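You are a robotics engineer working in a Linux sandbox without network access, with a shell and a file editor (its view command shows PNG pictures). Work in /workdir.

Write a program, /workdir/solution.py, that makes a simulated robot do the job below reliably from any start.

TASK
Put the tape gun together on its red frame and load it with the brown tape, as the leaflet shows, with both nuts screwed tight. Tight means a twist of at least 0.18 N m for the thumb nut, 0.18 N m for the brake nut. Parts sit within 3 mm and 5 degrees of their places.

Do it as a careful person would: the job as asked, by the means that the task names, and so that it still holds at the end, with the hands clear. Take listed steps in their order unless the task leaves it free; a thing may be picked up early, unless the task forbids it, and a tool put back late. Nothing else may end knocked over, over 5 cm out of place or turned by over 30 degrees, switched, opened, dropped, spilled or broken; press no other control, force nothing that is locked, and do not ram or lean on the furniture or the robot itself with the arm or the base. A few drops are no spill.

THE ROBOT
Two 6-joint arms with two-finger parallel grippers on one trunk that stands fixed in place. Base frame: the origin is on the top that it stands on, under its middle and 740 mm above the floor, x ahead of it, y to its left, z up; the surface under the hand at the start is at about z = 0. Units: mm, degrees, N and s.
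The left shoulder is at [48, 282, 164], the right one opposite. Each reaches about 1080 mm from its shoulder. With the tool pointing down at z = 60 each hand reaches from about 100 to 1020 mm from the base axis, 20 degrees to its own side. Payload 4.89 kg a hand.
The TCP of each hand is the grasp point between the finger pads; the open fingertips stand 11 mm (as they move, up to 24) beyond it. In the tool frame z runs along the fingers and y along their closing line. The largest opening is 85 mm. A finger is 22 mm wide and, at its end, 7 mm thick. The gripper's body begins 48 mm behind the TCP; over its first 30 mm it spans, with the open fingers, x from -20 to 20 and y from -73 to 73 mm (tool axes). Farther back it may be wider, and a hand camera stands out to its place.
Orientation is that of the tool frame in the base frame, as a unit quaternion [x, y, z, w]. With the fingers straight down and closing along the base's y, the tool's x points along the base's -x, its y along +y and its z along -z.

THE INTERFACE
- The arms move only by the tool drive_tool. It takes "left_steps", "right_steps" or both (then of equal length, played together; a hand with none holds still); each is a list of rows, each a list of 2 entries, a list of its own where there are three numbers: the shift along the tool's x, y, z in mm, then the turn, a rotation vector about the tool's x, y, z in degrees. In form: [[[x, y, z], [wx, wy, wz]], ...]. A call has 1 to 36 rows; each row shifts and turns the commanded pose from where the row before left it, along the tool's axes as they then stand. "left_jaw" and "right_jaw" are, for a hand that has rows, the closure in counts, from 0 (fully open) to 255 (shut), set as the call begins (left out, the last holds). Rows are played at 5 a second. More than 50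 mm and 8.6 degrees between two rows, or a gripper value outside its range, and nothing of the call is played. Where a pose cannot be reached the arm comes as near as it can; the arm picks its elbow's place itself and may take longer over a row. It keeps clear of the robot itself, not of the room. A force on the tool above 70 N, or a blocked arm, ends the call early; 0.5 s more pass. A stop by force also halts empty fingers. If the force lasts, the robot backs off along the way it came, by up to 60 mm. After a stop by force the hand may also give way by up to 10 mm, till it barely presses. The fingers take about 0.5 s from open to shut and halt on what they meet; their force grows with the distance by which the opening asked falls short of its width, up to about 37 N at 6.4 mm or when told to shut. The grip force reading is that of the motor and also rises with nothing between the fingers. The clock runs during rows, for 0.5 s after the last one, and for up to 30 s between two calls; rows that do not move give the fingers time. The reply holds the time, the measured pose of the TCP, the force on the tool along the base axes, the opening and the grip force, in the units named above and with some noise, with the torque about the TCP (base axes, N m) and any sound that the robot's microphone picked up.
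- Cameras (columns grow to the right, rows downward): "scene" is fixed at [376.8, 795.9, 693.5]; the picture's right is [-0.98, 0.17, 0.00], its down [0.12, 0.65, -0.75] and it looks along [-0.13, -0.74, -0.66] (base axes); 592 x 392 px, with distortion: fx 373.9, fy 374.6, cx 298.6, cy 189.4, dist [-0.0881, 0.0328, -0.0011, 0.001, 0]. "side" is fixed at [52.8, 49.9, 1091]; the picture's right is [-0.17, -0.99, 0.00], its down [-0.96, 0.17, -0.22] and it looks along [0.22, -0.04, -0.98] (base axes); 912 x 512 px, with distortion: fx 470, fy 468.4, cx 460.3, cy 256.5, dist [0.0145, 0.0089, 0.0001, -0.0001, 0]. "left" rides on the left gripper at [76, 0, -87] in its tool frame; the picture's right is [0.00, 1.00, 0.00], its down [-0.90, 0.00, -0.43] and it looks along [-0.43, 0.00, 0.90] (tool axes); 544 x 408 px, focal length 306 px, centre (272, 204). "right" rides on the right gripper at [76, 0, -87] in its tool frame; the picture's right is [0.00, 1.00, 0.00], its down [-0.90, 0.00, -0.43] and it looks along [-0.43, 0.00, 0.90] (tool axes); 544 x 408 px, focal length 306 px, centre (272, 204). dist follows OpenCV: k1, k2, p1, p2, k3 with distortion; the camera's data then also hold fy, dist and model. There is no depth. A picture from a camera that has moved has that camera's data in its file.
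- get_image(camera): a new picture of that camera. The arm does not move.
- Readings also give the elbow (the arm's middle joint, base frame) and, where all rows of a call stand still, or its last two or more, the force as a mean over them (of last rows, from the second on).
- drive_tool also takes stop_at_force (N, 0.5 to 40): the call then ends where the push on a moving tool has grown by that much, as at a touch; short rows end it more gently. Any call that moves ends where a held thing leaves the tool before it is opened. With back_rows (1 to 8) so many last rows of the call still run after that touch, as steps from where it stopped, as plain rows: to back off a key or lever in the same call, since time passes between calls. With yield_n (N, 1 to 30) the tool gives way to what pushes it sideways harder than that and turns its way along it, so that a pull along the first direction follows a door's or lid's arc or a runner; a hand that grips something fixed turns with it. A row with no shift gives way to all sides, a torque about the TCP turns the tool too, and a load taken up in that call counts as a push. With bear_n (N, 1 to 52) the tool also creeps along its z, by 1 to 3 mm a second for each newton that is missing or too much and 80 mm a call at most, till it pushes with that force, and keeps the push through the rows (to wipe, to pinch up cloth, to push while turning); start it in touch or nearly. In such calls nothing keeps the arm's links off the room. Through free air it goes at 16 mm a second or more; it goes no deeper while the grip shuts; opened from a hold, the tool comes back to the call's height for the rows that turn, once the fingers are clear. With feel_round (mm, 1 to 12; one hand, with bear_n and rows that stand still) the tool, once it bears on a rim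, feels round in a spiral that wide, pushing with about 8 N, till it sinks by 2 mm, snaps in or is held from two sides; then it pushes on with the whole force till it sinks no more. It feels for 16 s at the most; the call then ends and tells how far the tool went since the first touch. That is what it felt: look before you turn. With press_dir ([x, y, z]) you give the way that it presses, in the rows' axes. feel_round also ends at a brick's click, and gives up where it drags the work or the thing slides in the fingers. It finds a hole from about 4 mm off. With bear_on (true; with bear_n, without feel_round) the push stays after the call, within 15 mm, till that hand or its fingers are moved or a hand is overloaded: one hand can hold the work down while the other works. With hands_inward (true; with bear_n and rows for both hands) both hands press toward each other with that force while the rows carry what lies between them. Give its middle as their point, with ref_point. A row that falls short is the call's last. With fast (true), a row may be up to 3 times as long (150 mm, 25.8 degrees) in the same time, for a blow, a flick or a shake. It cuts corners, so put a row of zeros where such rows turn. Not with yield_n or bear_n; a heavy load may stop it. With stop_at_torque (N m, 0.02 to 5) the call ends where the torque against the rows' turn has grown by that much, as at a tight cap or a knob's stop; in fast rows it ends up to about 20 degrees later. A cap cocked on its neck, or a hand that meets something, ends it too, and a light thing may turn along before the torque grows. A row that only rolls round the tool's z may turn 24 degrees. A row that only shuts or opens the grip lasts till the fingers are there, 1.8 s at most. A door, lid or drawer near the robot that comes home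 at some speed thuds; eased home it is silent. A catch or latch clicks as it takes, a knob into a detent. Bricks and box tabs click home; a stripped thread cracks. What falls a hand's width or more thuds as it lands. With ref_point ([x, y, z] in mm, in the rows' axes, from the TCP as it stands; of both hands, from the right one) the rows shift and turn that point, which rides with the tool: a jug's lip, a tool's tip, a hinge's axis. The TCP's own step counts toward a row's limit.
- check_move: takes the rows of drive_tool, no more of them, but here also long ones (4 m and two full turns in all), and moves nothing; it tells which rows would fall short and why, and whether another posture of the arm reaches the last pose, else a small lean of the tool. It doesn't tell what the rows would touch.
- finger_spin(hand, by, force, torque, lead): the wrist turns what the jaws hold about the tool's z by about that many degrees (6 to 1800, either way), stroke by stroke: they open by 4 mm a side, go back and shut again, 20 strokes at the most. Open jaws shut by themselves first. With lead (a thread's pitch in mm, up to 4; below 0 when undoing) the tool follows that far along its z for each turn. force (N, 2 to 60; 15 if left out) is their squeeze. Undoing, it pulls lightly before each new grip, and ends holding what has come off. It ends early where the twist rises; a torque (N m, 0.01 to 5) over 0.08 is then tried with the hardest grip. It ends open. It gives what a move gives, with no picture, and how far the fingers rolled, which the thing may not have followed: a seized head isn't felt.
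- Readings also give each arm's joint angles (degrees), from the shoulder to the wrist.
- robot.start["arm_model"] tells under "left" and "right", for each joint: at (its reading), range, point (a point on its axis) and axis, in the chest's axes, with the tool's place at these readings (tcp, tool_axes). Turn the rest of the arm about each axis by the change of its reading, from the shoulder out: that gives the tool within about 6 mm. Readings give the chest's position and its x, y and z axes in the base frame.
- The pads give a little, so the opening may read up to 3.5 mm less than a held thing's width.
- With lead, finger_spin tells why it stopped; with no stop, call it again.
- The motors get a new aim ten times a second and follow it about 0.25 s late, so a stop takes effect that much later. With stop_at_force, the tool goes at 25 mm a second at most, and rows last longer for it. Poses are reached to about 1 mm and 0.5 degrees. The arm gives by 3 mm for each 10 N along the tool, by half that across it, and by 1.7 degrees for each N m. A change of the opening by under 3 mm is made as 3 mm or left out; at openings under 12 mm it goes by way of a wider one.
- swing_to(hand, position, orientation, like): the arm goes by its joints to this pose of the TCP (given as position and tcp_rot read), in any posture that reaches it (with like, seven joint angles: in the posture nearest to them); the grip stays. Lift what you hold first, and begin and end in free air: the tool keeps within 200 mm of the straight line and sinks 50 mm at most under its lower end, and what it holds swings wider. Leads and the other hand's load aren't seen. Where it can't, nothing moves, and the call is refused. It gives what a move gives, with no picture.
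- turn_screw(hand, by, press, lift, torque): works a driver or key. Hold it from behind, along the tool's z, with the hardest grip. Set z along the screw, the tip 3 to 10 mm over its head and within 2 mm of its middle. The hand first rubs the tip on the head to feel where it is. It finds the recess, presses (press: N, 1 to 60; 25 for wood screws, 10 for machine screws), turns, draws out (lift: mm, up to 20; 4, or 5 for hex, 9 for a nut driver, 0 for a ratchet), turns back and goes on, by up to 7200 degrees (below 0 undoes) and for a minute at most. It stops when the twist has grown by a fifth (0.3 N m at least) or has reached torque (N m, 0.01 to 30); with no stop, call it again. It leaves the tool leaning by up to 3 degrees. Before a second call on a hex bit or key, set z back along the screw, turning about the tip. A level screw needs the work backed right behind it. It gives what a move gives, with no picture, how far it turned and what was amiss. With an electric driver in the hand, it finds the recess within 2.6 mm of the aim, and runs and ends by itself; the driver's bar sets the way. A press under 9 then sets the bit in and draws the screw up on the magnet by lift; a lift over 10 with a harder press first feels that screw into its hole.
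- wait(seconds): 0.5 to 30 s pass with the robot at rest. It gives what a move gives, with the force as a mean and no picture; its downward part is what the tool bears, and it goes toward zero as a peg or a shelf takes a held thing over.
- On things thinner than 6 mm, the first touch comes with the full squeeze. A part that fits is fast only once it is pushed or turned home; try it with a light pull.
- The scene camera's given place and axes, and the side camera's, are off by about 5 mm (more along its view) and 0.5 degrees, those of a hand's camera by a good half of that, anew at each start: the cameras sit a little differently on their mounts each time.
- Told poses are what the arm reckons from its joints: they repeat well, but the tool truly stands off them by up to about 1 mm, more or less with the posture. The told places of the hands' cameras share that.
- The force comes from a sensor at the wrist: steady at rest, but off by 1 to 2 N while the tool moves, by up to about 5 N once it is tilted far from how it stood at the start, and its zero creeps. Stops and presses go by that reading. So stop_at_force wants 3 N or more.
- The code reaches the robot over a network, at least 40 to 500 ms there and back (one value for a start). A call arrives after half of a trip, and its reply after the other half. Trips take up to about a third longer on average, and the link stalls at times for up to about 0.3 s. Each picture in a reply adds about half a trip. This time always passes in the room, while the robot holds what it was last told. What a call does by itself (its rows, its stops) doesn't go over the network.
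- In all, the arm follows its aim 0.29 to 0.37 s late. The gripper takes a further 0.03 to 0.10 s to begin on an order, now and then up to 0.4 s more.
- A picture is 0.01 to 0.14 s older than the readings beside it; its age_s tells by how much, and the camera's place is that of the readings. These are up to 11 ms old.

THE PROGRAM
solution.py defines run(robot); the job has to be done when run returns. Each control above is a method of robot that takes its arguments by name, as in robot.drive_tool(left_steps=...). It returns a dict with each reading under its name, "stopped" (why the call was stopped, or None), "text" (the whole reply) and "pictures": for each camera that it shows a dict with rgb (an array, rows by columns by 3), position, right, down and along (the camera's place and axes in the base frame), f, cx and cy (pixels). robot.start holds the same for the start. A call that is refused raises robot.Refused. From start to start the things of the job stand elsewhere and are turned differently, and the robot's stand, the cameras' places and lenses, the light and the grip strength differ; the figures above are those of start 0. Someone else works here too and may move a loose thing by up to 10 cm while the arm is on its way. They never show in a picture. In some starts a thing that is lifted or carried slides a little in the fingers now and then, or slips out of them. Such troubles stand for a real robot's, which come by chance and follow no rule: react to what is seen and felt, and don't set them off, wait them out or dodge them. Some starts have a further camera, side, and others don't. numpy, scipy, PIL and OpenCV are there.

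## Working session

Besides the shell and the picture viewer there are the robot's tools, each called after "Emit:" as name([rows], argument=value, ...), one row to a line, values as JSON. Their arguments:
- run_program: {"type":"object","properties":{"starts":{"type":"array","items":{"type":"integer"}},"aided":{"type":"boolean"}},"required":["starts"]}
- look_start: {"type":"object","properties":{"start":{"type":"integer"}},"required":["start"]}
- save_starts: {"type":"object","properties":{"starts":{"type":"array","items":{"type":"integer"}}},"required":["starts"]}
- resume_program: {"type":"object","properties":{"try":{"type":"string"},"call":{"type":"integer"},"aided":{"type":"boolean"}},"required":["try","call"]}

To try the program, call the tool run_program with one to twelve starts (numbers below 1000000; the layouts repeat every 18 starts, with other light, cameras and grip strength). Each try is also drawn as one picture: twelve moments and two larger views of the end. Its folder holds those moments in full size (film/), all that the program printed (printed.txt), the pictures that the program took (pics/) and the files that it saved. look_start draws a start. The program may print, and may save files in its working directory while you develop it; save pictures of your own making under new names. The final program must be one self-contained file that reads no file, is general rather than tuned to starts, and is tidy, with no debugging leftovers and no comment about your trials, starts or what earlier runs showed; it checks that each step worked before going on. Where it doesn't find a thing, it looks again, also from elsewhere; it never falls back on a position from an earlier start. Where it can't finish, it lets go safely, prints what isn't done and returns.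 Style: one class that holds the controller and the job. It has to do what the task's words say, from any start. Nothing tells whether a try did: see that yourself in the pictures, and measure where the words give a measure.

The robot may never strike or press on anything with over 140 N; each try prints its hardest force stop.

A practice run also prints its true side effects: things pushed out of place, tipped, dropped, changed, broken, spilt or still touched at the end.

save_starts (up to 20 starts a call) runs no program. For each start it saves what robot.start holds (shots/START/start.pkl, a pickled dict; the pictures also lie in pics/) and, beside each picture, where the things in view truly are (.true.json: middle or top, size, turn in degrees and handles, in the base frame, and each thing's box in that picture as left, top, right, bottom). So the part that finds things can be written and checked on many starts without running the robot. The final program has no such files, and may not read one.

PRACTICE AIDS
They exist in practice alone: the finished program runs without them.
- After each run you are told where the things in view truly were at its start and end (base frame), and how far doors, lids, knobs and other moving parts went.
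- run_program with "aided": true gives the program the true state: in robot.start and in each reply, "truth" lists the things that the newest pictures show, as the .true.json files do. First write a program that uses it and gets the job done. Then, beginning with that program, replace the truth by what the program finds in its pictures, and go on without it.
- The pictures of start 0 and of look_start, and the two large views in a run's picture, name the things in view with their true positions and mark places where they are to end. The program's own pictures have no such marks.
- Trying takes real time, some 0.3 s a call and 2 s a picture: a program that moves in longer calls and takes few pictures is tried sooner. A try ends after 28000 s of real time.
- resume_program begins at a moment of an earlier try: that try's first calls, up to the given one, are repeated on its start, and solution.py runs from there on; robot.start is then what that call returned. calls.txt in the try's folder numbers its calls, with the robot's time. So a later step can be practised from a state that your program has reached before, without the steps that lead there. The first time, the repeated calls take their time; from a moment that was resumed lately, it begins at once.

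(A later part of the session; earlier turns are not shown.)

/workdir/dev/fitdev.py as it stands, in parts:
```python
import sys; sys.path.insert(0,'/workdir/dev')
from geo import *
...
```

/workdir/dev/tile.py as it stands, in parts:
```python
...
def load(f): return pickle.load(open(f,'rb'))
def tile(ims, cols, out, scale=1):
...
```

```bash
cd /workdir && grep -v "joints allow" runs/008_start0/printed.txt | cut -c1-200 | sed 's/\[[^]]*\] F/F/' | head -140; ls runs/008_start0 | head -80
```

```text
go       right [389.9, -285.9, 449.9] err [-0.1  0.1 -0.1] F [0.2, 0.3, -1.0] T [-0.04, 0.04, 0.0] w 85.3 0.1 t 2.2 None
go       left [389.7, 286.3, 449.4] err [-0.3  0.3 -0.6] F [0.0, -0.5, 0.2] T [0.09, 0.01, 0.0] w 85.3 0.0 t 4.4 None
===== wiper flap
go       left [169.5, 223.0, 189.3] err [ 0.01  0.02 -0.7 ] F [-0.5, -1.1, 0.2] T [0.17, -0.06, 0.01] w 38.1 0.1 t 7.2 None
dz       left [169.6, 222.7, 80.4] err [ 0.11 -0.28  0.4 ] F [-0.7, -0.5, 0.4] T [0.07, -0.09, -0.01] w 38.1 0.2 t 9.7 None
dz       left [169.6, 222.8, 53.2] err [ 0.11 -0.18  3.2 ] F [-0.1, -1.0, 0.9] T [0.15, 0.01, 0.02] w 38.1 0.0 t 11.7 None
jaw      left [169.5, 222.8, 53.2] err [ 0.01 -0.18  3.2 ] F [0.0, -0.6, 0.6] T [0.11, 0.03, 0.02] w 15.9 36.4 t 14.2 None
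dz       left [169.3, 223.0, 72.9] err [-0.19  0.02  2.9 ] F [-0.1, -0.7, -0.7] T [0.11, -0.01, -0.02] w 15.9 37.0 t 15.8 None
dz       left [168.9, 222.7, 192.8] err [-0.59 -0.28  2.8 ] F [-0.4, -0.5, -0.4] T [0.09, -0.04, -0.02] w 15.9 36.1 t 18.1 None
go       left [338.1, 65.8, 193.1] err [ 0.4 -0.2  3.1] F [-0.5, -0.6, 0.2] T [0.06, -0.07, -0.01] w 15.9 36.8 t 20.8 None
dz       left [338.1, 65.8, 125.0] err [ 0.4 -0.2  3. ] F [0.4, -0.3, -0.6] T [0.05, 0.06, 0.02] w 15.9 36.9 t 22.8 None
dz       left [338.1, 65.4, 69.2] err [ 0.4 -0.6  6.2] F [0.3, -0.8, 1.5] T [0.08, 0.02, -0.01] w 15.9 36.8 t 28.0 stopped in row 21 (left hand): the force on the tool changed by a
   above seat 3.200000000000003
jaw      left [338.0, 65.4, 69.2] err [-0.1  0.   0. ] F [0.1, -0.3, 0.6] T [0.05, 0.01, -0.01] w 25.9 0.1 t 30.1 None
dz       left [337.8, 65.7, 190.2] err [-0.06  0.54  0.2 ] F [-0.3, -0.8, -0.6] T [0.12, -0.04, -0.01] w 25.9 0.1 t 32.5 None
===== pressure roller
go       left [285.4, 187.3, 190.3] err [0.4 0.3 0.3] F [0.5, -1.3, -0.2] T [0.19, 0.08, 0.0] w 50.0 0.0 t 36.4 None
dz       left [285.2, 186.9, 80.4] err [ 0.2 -0.1  0.4] F [0.2, -0.8, 1.0] T [0.1, 0.03, 0.0] w 50.0 0.1 t 38.9 None
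dz       left [285.3, 187.0, 50.6] err [0.3 0.  0.6] F [-0.7, -1.4, 0.0] T [0.2, -0.11, 0.01] w 50.0 0.0 t 41.1 None
jaw      left [285.2, 187.0, 50.8] err [0.2 0.  0.8] F [-0.2, -0.6, 0.2] T [0.06, -0.01, -0.01] w 27.3 36.3 t 43.3 None
dz       left [284.8, 187.1, 70.6] err [-0.2  0.1  0.6] F [-0.6, -1.6, -0.7] T [0.22, -0.08, -0.01] w 27.3 36.0 t 45.0 None
dz       left [284.6, 187.3, 190.3] err [-0.4  0.3  0.3] F [-0.2, -0.2, -1.2] T [0.03, -0.03, -0.01] w 27.3 35.6 t 47.2 None
go       left [337.8, 32.8, 190.3] err [ 0.1 -0.2  0.3] F [-0.2, -0.7, -0.3] T [0.09, -0.03, -0.01] w 27.3 36.7 t 49.8 None
dz       left [337.6, 33.4, 132.3] err [-0.1  0.4  0.3] F [-0.1, -1.3, 0.4] T [0.17, -0.01, 0.0] w 27.3 36.8 t 51.6 None
dz       left [337.8, 32.8, 66.6] err [ 0.1 -0.2  3.6] F [-0.3, -0.9, 1.9] T [0.13, -0.07, 0.01] w 27.3 36.6 t 57.4 stopped in row 24 (left hand): the force on the tool changed by 
   above seat 0.5999999999999943
jaw      left [337.7, 32.8, 66.6] err [-0.1  0.   0. ] F [-0.8, -0.9, 1.4] T [0.13, -0.11, 0.0] w 38.3 0.1 t 59.5 None
dz       left [337.3, 33.2, 189.5] err [-0.5   0.75 -0.5 ] F [-0.2, -1.2, -0.3] T [0.18, -0.04, 0.01] w 38.3 0.0 t 61.9 None
===== pistol grip
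go       left [449.5, 414.9, 190.1] err [-0.39 -0.17  0.1 ] F [0.3, -1.5, 0.1] T [0.22, 0.03, 0.0] w 56.4 0.0 t 65.8 None
dz       left [449.5, 415.1, 66.3] err [-0.39  0.03  0.3 ] F [-1.3, -0.8, 0.7] T [0.11, -0.17, 0.0] w 56.4 0.0 t 68.5 None
dz       left [449.4, 415.2, 36.0] err [-0.49  0.13  0.  ] F [-0.2, -0.6, 0.4] T [0.1, -0.02, 0.01] w 56.4 0.1 t 70.7 None
jaw      left [449.4, 415.1, 36.1] err [-0.49  0.03  0.1 ] F [-0.4, -0.8, -0.5] T [0.1, -0.06, 0.0] w 38.9 37.2 t 73.0 None
dz       left [449.3, 415.1, 56.5] err [-0.59  0.03  0.5 ] F [-0.4, -0.6, -1.3] T [0.08, -0.07, -0.01] w 38.9 36.6 t 74.6 None
dz       left [449.4, 414.9, 179.0] err [ -0.49  -0.17 -11.  ] F [-0.2, -0.8, 0.1] T [0.12, -0.02, -0.02] w 0.0 29.4 t 76.7 stopped in row 7 (left hand): the held thing left the to
go       left [295.8, -27.1, 190.5] err [ 0.1 -0.6  0.5] F [0.0, -0.6, 0.3] T [0.07, 0.0, 0.0] w 0.0 29.8 t 81.2 None
dz       left [296.6, -27.5, 128.4] err [ 0.9 -1.   0.4] F [-0.4, -0.6, 0.8] T [0.09, -0.04, 0.02] w 0.0 30.4 t 83.2 None
dz       left [296.9, -26.9, 56.4] err [ 1.2 -0.4 -0.6] F [-0.7, -1.3, 1.1] T [0.17, -0.09, 0.01] w 0.0 29.4 t 89.3 None
   above seat -3.6000000000000014
jaw      left [296.9, -27.0, 56.4] err [ 1.2 -0.5 -0.6] F [-1.0, -1.1, 1.3] T [0.15, -0.15, 0.0] w 44.8 0.0 t 91.6 None
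dz       left [296.5, -26.8, 189.2] err [ 0.8 -0.3 -0.8] F [-0.5, -1.0, 0.3] T [0.15, -0.09, -0.03] w 44.8 0.1 t 94.0 None
===== cheek bar
go       left [416.2, 239.8, 189.6] err [-0.29  0.22 -0.4 ] F [0.4, -1.1, -0.7] T [0.16, 0.06, 0.0] w 49.7 0.0 t 97.7 None
dz       left [416.5, 239.5, 60.6] err [ 0.01 -0.08 -0.4 ] F [0.2, -1.0, 0.7] T [0.14, 0.04, 0.0] w 49.7 0.1 t 100.4 None
dz       left [416.7, 239.4, 30.6] err [ 0.21 -0.18 -0.4 ] F [0.4, -0.5, 0.5] T [0.07, 0.05, 0.01] w 49.7 0.1 t 102.6 None
jaw      left [416.7, 239.4, 30.7] err [ 0.21 -0.18 -0.3 ] F [0.3, -0.7, 0.5] T [0.1, 0.04, 0.02] w 28.1 36.4 t 104.8 None
dz       left [416.8, 239.2, 50.9] err [ 0.31 -0.38 -0.1 ] F [-0.2, -1.3, -1.8] T [0.17, -0.02, -0.01] w 28.1 37.1 t 106.5 None
dz       left [416.3, 239.3, 119.4] err [ -0.19  -0.28 -70.6 ] F [-0.7, -0.5, 0.0] T [0.06, -0.1, -0.01] w 0.0 29.1 t 107.9 stopped in row 4 (left hand): the held thing left the to
go       left [336.5, 14.8, 189.9] err [-1.2 -0.2 -0.1] F [0.0, -0.2, 0.3] T [0.03, 0.0, -0.01] w 0.0 28.7 t 110.8 None
dz       left [337.6, 14.7, 110.9] err [-0.1 -0.3 -0.1] F [-0.4, -1.2, 0.2] T [0.16, -0.06, 0.0] w 0.0 27.9 t 112.8 None
dz       left [337.3, 14.6, 90.7] err [-0.4 -0.4  6.7] F [-0.9, -1.4, 2.1] T [0.23, -0.1, -0.02] w 0.0 29.0 t 115.7 stopped in row 10 (left hand): the force on the tool changed by 
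   above seat 3.700000000000003
jaw      left [337.4, 14.6, 90.7] err [0.1 0.  0. ] F [-0.1, -1.1, 0.6] T [0.13, -0.01, 0.0] w 38.1 0.1 t 118.0 None
dz       left [336.9, 14.8, 190.2] err [-0.12  0.2   0.2 ] F [0.0, -1.4, 0.0] T [0.19, -0.01, -0.01] w 38.1 0.0 t 120.0 None
===== thumb nut
go       left [389.1, 286.2, 450.0] err [-0.9  0.2  0. ] F [0.4, -1.0, -0.6] T [0.15, 0.04, 0.0] w 38.1 0.0 t 123.7 None
go       right [224.7, -198.8, 189.3] err [-0.3  0.2 -0.7] F [0.5, -0.3, 0.4] T [0.06, 0.05, 0.02] w 50.0 0.1 t 127.1 None
dz       right [224.5, -199.2, 59.2] err [-0.5 -0.2 -0.8] F [0.4, 0.1, 0.1] T [0.0, 0.05, 0.01] w 50.0 0.1 t 129.8 None
dz       right [224.7, -199.0, 29.6] err [-0.3  0.  -0.4] F [1.1, 0.0, -0.1] T [0.02, 0.15, 0.02] w 50.0 0.0 t 132.0 None
jaw      right [224.7, -199.0, 29.6] err [-0.3  0.  -0.4] F [0.6, 0.0, -0.4] T [0.02, 0.08, 0.01] w 28.1 36.6 t 134.2 None
dz       right [225.0, -199.0, 49.4] err [ 0.   0.  -0.6] F [0.3, 0.6, -0.6] T [-0.09, 0.04, -0.01] w 28.1 36.8 t 135.9 None
dz       right [224.5, -199.2, 189.6] err [-0.5 -0.2 -0.4] F [0.5, 0.0, -0.7] T [-0.01, 0.07, 0.0] w 27.5 35.5 t 138.3 None
go       right [337.2, -6.9, 189.1] err [-0.5  0.1 -0.9] F [-0.1, -0.5, 0.0] T [0.07, -0.03, 0.0] w 27.5 35.4 t 141.0 None
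dz       right [337.7, -7.7, 121.6] err [ 0.  -0.7 -0.4] F [0.9, 0.4, -0.3] T [-0.06, 0.12, 0.04] w 27.5 36.0 t 143.1 None
dz       right [337.6, -7.3, 107.0] err [-0.1 -0.3  8. ] F [0.2, 0.0, 1.1] T [0.0, 0.02, 0.03] w 27.5 35.8 t 145.4 stopped in row 7 (right hand): the force on the tool changed by a
   above seat 5.0
spin     right [337.8, -7.9, 104.1] err [0. 0. 0.] F [-0.1, 0.1, -0.9] T [-0.02, -0.03, 0.01] w 41.6 0.0 t 207.3 None
       ['fingers rolled: 920.0', 'strokes: 6']
   above seat 2.0999999999999943
spin     right [337.7, -7.5, 100.8] err [0. 0. 0.] F [-0.1, 0.4, -0.2] T [-0.05, -0.03, 0.02] w 41.3 0.0 t 270.2 None
       ['fingers rolled: 900.0', 'strokes: 6']
   above seat -1.2000000000000028
spin     right [337.7, -8.1, 99.9] err [0. 0. 0.] F [-0.3, -0.1, -0.1] T [0.02, -0.05, 0.0] w 40.5 0.2 t 306.3 the twist at the wrist rose to the torque asked for
       ['fingers rolled: 304.0', 'strokes: 4', 'stopped: the twist at the wrist rose to the torque asked for']
   above seat -2.0999999999999943
dz       right [337.4, -6.6, 189.9] err [ 0.01  0.8  -0.1 ] F [-0.2, 0.5, -0.7] T [-0.08, -0.04, 0.01] w 40.5 0.2 t 308.6 None
===== tape hub
go       right [391.0, -285.4, 449.6] err [ 1.   0.6 -0.4] F [0.0, 0.3, -0.8] T [-0.05, 0.01, 0.0] w 40.5 0.1 t 312.3 None
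go       left [205.5, 97.6, 189.1] err [-1.5  1.6 -0.9] F [-0.5, -0.8, 0.8] T [0.12, -0.06, -0.02] w 50.0 0.1 t 315.3 None
dz       left [206.1, 98.0, 81.6] err [-0.9  2.  -0.4] F [-0.1, -0.5, -0.4] T [0.06, -0.02, 0.0] w 50.0 0.0 t 317.8 None
dz       left [206.2, 97.9, 51.8] err [-0.8  1.9 -0.2] F [-0.5, -1.4, 1.4] T [0.17, -0.07, -0.01] w 50.0 0.0 t 320.0 None
jaw      left [206.3, 97.8, 51.9] err [-0.7  1.8 -0.1] F [-1.0, -0.3, 0.6] T [0.02, -0.14, 0.0] w 26.7 36.6 t 322.5 None
dz       left [205.7, 98.1, 71.6] err [-1.3  2.1 -0.4] F [0.1, -1.6, 0.5] T [0.22, 0.02, -0.01] w 26.7 36.3 t 324.2 None
dz       left [205.4, 98.1, 189.5] err [-1.6  2.1 -0.5] F [-0.7, -1.2, -0.6] T [0.18, -0.1, -0.01] w 26.7 36.5 t 326.4 None
go       left [406.1, -41.4, 189.4] err [-1.6  0.6 -0.6] F [-0.4, -0.8, 0.0] T [0.11, -0.05, -0.02] w 26.7 36.3 t 328.9 None
dz       left [406.2, -41.4, 149.6] err [-1.5  0.6 -0.4] F [-0.2, -1.0, 0.2] T [0.14, -0.02, 0.01] w 26.7 36.7 t 330.5 None
dz       left [406.7, -41.8, 67.9] err [-1.   0.2  2.9] F [0.5, -1.3, 0.8] T [0.07, -0.04, 0.01] w 26.7 37.4 t 337.6 stopped in row 30 (left hand): the force on the tool changed by
   above seat -0.09999999999999432
jaw      left [406.7, -41.8, 67.8] err [ 0.   0.  -0.1] F [-0.5, -1.1, 0.5] T [0.15, -0.06, -0.01] w 38.1 0.1 t 339.7 None
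dz       left [405.7, -41.4, 189.8] err [-0.77  0.49 -0.2 ] F [-1.1, -0.6, -0.3] T [0.09, -0.15, 0.01] w 38.1 0.1 t 342.1 None
===== parcel tape
go       left [389.4, 286.3, 449.5] err [-0.6  0.3 -0.5] F [0.1, -0.9, -0.5] T [0.13, 0.01, -0.02] w 38.1 0.1 t 346.2 None
go       right [310.3, -260.8, 189.6] err [ 0.42 -0.68 -0.4 ] F [0.4, 0.2, 0.7] T [-0.04, 0.06, 0.03] w 34.3 0.0 t 348.6 None
dz       right [310.4, -260.7, 80.6] err [ 0.52 -0.58  0.6 ] F [-0.4, 0.2, -0.1] T [-0.04, -0.06, 0.03] w 34.3 0.0 t 351.1 None
dz       right [310.7, -261.1, 49.8] err [ 0.82 -0.98 -0.2 ] F [0.2, 0.3, 0.1] T [-0.04, 0.02, 0.03] w 34.3 0.0 t 353.3 None
jaw      right [310.6, -261.1, 49.9] err [ 0.72 -0.98 -0.1 ] F [0.2, 0.6, 0.5] T [-0.11, 0.04, 0.03] w 11.6 37.0 t 355.8 None
dz       right [310.6, -261.0, 69.9] err [ 0.72 -0.88 -0.1 ] F [-0.9, 0.9, -2.1] T [-0.18, -0.08, 0.0] w 11.6 37.0 t 357.4 None
dz       right [310.4, -260.4, 189.7] err [ 0.52 -0.28 -0.3 ] F [0.6, 0.4, -1.9] T [-0.1, 0.1, 0.0] w 11.6 37.0 t 359.7 None
go       right [377.2, -71.6, 189.3] err [-0.38  0.52 -0.7 ] F [-0.6, -0.4, -1.6] T [0.01, -0.08, 0.0] w 11.6 37.1 t 362.4 None
dz       right [377.2, -72.6, 123.4] err [-0.38 -0.48 -0.6 ] F [0.3, -0.2, -0.5] T [-0.01, 0.07, 0.01] w 11.6 37.1 t 364.4 None
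dz       right [377.2, -72.7, 75.8] err [-0.38 -0.58  9.8 ] F [-0.3, -0.6, 0.2] T [0.04, -0.06, 0.02] w 11.6 37.1 t 369.2 stopped in row 19 (right hand): the force on the tool chan
   above seat 6.799999999999997
jaw      right [377.2, -72.7, 75.7] err [ 0.   0.  -0.1] F [-0.1, 0.1, -0.1] T [-0.01, -0.02, 0.03] w 21.9 0.1 t 371.3 None
dz       right [376.9, -72.4, 189.8] err [-0.39  0.09 -0.2 ] F [-0.1, 0.4, -0.9] T [-0.06, -0.02, 0.0] w 21.9 0.1 t 373.5 None
===== brake disc
go       right [228.4, -348.4, 189.2] err [ 0.4  0.6 -0.8] F [0.6, 0.1, -0.2] T [-0.01, 0.09, 0.02] w 54.0 0.0 t 377.8 None
dz       right [228.6, -348.4, 189.3] err [  0.6   0.6 133.8] F [0.7, 0.3, -0.4] T [-0.03, 0.1, 0.02] w 54.0 0.1 t 378.8 stopped in row 1 (right hand): the arm was blocked (arm nea
dz       right [228.5, -348.2, 188.2] err [-0.02  0.28 28.9 ] F [0.3, 0.8, 0.0] T [-0.1, 0.03, 0.02] w 54.0 0.1 t 379.8 None
jaw      right [228.5, -348.2, 188.1] err [-0.02  0.28 28.8 ] F [0.2, 0.2, -0.4] T [-0.03, 0.02, 0.02] w 0.0 29.0 t 382.2 None
dz       right [228.6, -348.3, 207.5] err [ 0.03  0.13 28.2 ] F [-0.4, 0.1, -0.5] T [-0.02, -0.06, 0.0] w 0.0 29.7 t 383.9 None
dz       right [228.7, -347.9, 352.1] err [-0.28  0.12 28.3 ] F [-0.1, 0.4, -0.5] T [-0.06, -0.01, 0.0] w 0.0 29.7 t 386.6 None
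go       right [407.4, -41.7, 218.6] err [-0.3  0.3 28.6] F [0.0, -0.3, -0.6] T [0.05, -0.04, 0.03] w 0.0 29.0 t 391.1 None
dz       right [407.4, -41.2, 152.7] err [-0.3  0.8 29.2] F [-0.1, -0.3, -0.1] T [0.05, -0.03, 0.03] w 0.0 29.6 t 393.1 None
dz       right [407.5, -41.9, 119.6] err [-0.2  0.1 29.1] F [-0.4, 0.0, 0.2] T [0.0, -0.06, 0.03] w 0.0 29.5 t 396.6 None
   above seat 26.099999999999994
jaw      right [407.5, -41.9, 119.6] err [-0.2  0.1 29.1] F [-0.3, 0.0, 0.5] T [0.01, -0.04, 0.03] w 42.1 0.0 t 398.9 None
dz       right [407.4, -42.0, 219.0] err [-0.3  0.  29. ] F [0.4, -0.2, -0.4] T [0.02, 0.03, 0.01] w 42.1 0.0 t 400.9 None
===== brake nut
go       right [323.1, -376.0, 219.2] err [ 0.1  0.  29.2] F [0.5, 0.5, -0.3] T [-0.07, 0.1, -0.01] w 58.1 0.0 t 405.0 None
dz       right [323.0, -376.1, 86.2] err [ 0.  -0.1 29.2] F [0.2, 0.2, 0.6] T [-0.04, 0.02, 0.03] w 58.1 0.1 t 407.7 None
dz       right [322.7, -376.0, 56.6] err [-0.3  0.  29.6] F [0.0, 0.4, 0.3] T [-0.06, -0.01, 0.01] w 58.1 0.1 t 409.9 None
jaw      right [322.7, -376.1, 56.6] err [-0.3 -0.1 29.6] F [0.3, 0.5, -0.1] T [-0.08, 0.04, 0.02] w 0.0 29.6 t 412.3 None
dz       right [322.8, -376.3, 76.4] err [-0.2 -0.3 29.4] F [0.3, 0.3, -0.3] T [-0.05, 0.04, -0.01] w 0.0 30.2 t 414.1 None
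dz       right [323.3, -376.1, 219.1] err [ 0.3 -0.1 29.1] F [0.3, 0.4, -0.4] T [-0.07, 0.05, 0.0] w 0.0 30.0 t 416.7 None
go       right [407.3, -41.3, 219.2] err [-0.4  0.7 29.2] F [-0.4, 0.1, -0.4] T [-0.01, -0.07, 0.01] w 0.0 29.8 t 420.8 None
dz       right [407.3, -41.9, 154.5] err [-0.4  0.1 29.5] F [-0.1, 0.6, 0.3] T [-0.11, -0.02, 0.03] w 0.0 30.0 t 422.8 None
dz       right [407.4, -41.7, 131.5] err [-0.3  0.3 29.5] F [0.2, 0.5, -0.1] T [-0.06, 0.01, 0.02] w 0.0 29.7 t 425.7 None
   above seat 26.5
spin     right [407.4, -41.7, 131.5] err [0. 0. 0.] F [0.0, 0.4, 0.1] T [-0.05, -0.01, 0.01] w 0.0 29.5 t 428.3 the jaws are shut, and hold nothing
       ['stops so far: 1', 'fingers rolled: 0.0', 'strokes: 0', 'stopped: the jaws are shut, and hold nothing']
   above seat 26.5
spin     right [407.4, -41.7, 131.5] err [0. 0. 0.] F [0.3, 0.3, -0.4] T [-0.03, 0.03, 0.02] w 0.0 29.6 t 430.9 the jaws are shut, and hold nothing
       ['stops so far: 1', 'fingers rolled: 0.0', 'strokes: 0', 'stopped: the jaws are shut, and hold nothing']
   above seat 26.5
spin     right [407.4, -41.7, 131.5] err [0. 0. 0.] F [0.0, 0.3, -0.3] T [-0.03, -0.02, 0.01] w 0.0 29.5 t 433.5 the jaws are shut, and hold nothing
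       ['stops so far: 1', 'fingers rolled: 0.0', 'strokes: 0', 'stopped: the jaws are shut, and hold nothing']
   above seat 26.5
dz       right [407.3, -41.6, 190.0] err [-0.18 -0.15  0.  ] F [-0.2, 0.5, -0.6] T [-0.08, -0.04, -0.01] w 0.0 29.7 t 435.4 None
go       right [389.2, -287.3, 448.6] err [-0.8 -1.3 -1.4] F [-0.3, 0.8, -0.9] T [-0.12, -0.05, 0.01] w 0.0 29.7 t 439.3 None
calls.txt
film
film.png
pics
printed.txt
snap_braked_after.pkl
snap_braked_grasp.pkl
snap_braked_hover.pkl
snap_braked_in.pkl
snap_braked_lift.pkl
snap_braked_over.pkl
snap_braken_after.pkl
snap_braken_grasp.pkl
snap_braken_hover.pkl
snap_braken_in.pkl
snap_braken_lift.pkl
snap_braken_over.pkl
snap_braken_spin0.pkl
snap_braken_spin1.pkl
snap_braken_spin2.pkl
snap_cheekb_after.pkl
snap_cheekb_grasp.pkl
snap_cheekb_hover.pkl
snap_cheekb_in.pkl
snap_cheekb_lift.pkl
snap_cheekb_over.pkl
snap_parcelt_after.pkl
snap_parcelt_grasp.pkl
snap_parcelt_hover.pkl
snap_parcelt_in.pkl
snap_parcelt_lift.pkl
snap_parcelt_over.pkl
snap_pistolg_after.pkl
snap_pistolg_grasp.pkl
snap_pistolg_hover.pkl
snap_pistolg_in.pkl
snap_pistolg_lift.pkl
snap_pistolg_over.pkl
snap_pressurer_after.pkl
snap_pressurer_grasp.pkl
snap_pressurer_hover.pkl
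snap_pressurer_in.pkl
snap_pressurer_lift.pkl
snap_pressurer_over.pkl
snap_tapeh_after.pkl
snap_tapeh_grasp.pkl
snap_tapeh_hover.pkl
snap_tapeh_in.pkl
snap_tapeh_lift.pkl
snap_tapeh_over.pkl
snap_thumbn_after.pkl
snap_thumbn_grasp.pkl
snap_thumbn_hover.pkl
snap_thumbn_in.pkl
snap_thumbn_lift.pkl
snap_thumbn_over.pkl
snap_thumbn_spin0.pkl
snap_thumbn_spin1.pkl
snap_thumbn_spin2.pkl
snap_wiperf_after.pkl
snap_wiperf_grasp.pkl
snap_wiperf_hover.pkl
snap_wiperf_in.pkl
snap_wiperf_lift.pkl
snap_wiperf_over.pkl
solution.py
```

View /workdir/runs/008_start0/film.png

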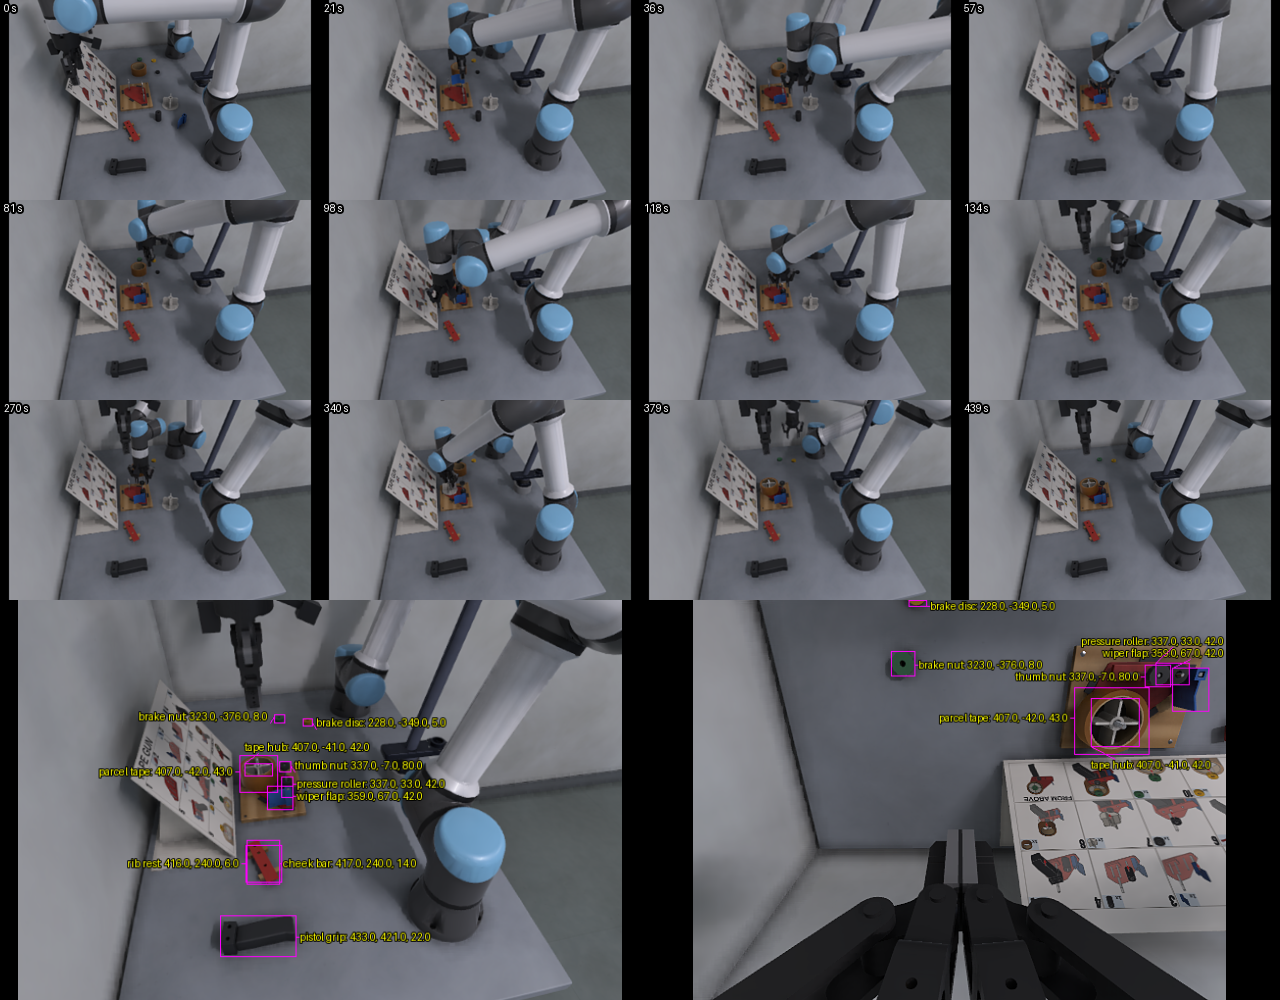

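```bash
cd /workdir && cat > /tmp/v.py <<'E'
import sys; sys.path.insert(0,'/workdir/dev')
from tile import *
run=sys.argv[1]; names=sys.argv[4:]
ims=[(255*(load(f'{run}/snap_{n}.pkl')['rgb']/255.)**.65).astype(np.uint8)[::-1,::-1].copy() for n in names]
for i,n in zip(ims,names): cv2.putText(i,n,(5,400),0,.6,(255,255,0),1)
tile(ims,int(sys.argv[2]),sys.argv[3])
E
python3 /tmp/v.py runs/008_start0 3 pics/a.png pistolg_hover pistolg_grasp pistolg_lift cheekb_hover cheekb_grasp cheekb_lift
python3 /tmp/v.py runs/008_start0 3 pics/b.png wiperf_grasp wiperf_over wiperf_in pressurer_over thumbn_over thumbn_spin2 tapeh_over parcelt_over parcelt_in
grep -n "left the to\|blocked\|changed by" runs/008_start0/printed.txt | sed 's/.* t [0-9.]* //'; head -60 runs/008_start0/calls.txt | cut -c1-200
```

```text
stopped in row 21 (left hand): the force on the tool changed by as much as was asked; the commanded pose now lies on the row's line, as far along as the tool got
23:       ["left joints allow a turn about the tool's z of: [210.0, -140.0]", "stopped in row 21 (left hand): the force on the tool changed by as much as was asked; the commanded pose now lies on the row's line, as far along as the tool got"]
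stopped in row 24 (left hand): the force on the tool changed by as much as was asked; the commanded pose now lies on the row's line, as far along as the tool got
47:       ["left joints allow a turn about the tool's z of: [120.0, -220.0]", "stopped in row 24 (left hand): the force on the tool changed by as much as was asked; the commanded pose now lies on the row's line, as far along as the tool got"]
stopped in row 7 (left hand): the held thing left the tool; the commanded pose is now the measured one
65:       ["left joints allow a turn about the tool's z of: [150.0, -190.0]", 'heard: thud', 'stopped in row 7 (left hand): the held thing left the tool; the commanded pose is now the measured one']
stopped in row 4 (left hand): the held thing left the tool; the commanded pose is now the measured one
89:       ["left joints allow a turn about the tool's z of: [110.0, -230.0]", 'stopped in row 4 (left hand): the held thing left the tool; the commanded pose is now the measured one']
stopped in row 10 (left hand): the force on the tool changed by as much as was asked; the commanded pose now lies on the row's line, as far along as the tool got
95:       ["left joints allow a turn about the tool's z of: [120.0, -220.0]", "stopped in row 10 (left hand): the force on the tool changed by as much as was asked; the commanded pose now lies on the row's line, as far along as the tool got"]
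stopped in row 7 (right hand): the force on the tool changed by as much as was asked; the commanded pose now lies on the row's line, as far along as the tool got
121:       ["right joints allow a turn about the tool's z of: [40.0, -300.0]", "stopped in row 7 (right hand): the force on the tool changed by as much as was asked; the commanded pose now lies on the row's line, as far along as the tool got"]
stopped in row 30 (left hand): the force on the tool changed by as much as was asked; the commanded pose now lies on the row's line, as far along as the tool got
154:       ["left joints allow a turn about the tool's z of: [260.0, -90.0]", "stopped in row 30 (left hand): the force on the tool changed by as much as was asked; the commanded pose now lies on the row's line, as far along as the tool got"]
stopped in row 19 (right hand): the force on the tool changed by as much as was asked; the commanded pose now lies on the row's line, as far along as the tool got
180:       ["right joints allow a turn about the tool's z of: [100.0, -250.0]", "stopped in row 19 (right hand): the force on the tool changed by as much as was asked; the commanded pose now lies on the row's line, as far along as the tool got"]
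stopped in row 1 (right hand): the arm was blocked (arm near the robot's body); the commanded pose is now the measured one
190:       ["right joints allow a turn about the tool's z of: [0.0, -120.0]", 'stops so far: 1', "stopped in row 1 (right hand): the arm was blocked (arm near the robot's body); the commanded pose is now the measured one"]
1 2.2 s drive_tool
2 4.4 s drive_tool
3 7.2 s drive_tool
4 7.4 s get_image
5 9.7 s drive_tool
6 11.7 s drive_tool
7 14.2 s drive_tool
8 14.3 s get_image
9 15.8 s drive_tool
10 18.1 s drive_tool
11 18.2 s get_image
12 20.8 s drive_tool
13 22.8 s drive_tool
14 23.0 s get_image
15 28.0 s drive_tool
16 28.2 s get_image
17 30.1 s drive_tool
18 32.5 s drive_tool
19 32.7 s get_image
20 36.4 s drive_tool
21 36.6 s get_image
22 38.9 s drive_tool
23 41.1 s drive_tool
24 43.3 s drive_tool
25 43.5 s get_image
26 45.0 s drive_tool
27 47.2 s drive_tool
28 47.4 s get_image
29 49.8 s drive_tool
30 51.6 s drive_tool
31 51.7 s get_image
32 57.4 s drive_tool
33 57.6 s get_image
34 59.5 s drive_tool
35 61.9 s drive_tool
36 62.1 s get_image
37 65.8 s drive_tool
38 66.0 s get_image
39 68.5 s drive_tool
40 70.7 s drive_tool
41 73.0 s drive_tool
42 73.1 s get_image
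43 74.6 s drive_tool
44 76.7 s drive_tool
45 76.8 s get_image
46 81.2 s drive_tool
47 83.2 s drive_tool
48 83.4 s get_image
49 89.3 s drive_tool
50 89.5 s get_image
51 91.6 s drive_tool
52 94.0 s drive_tool
53 94.2 s get_image
54 97.7 s drive_tool
55 97.8 s get_image
56 100.4 s drive_tool
57 102.6 s drive_tool
58 104.8 s drive_tool
59 105.0 s get_image
60 106.5 s drive_tool
```

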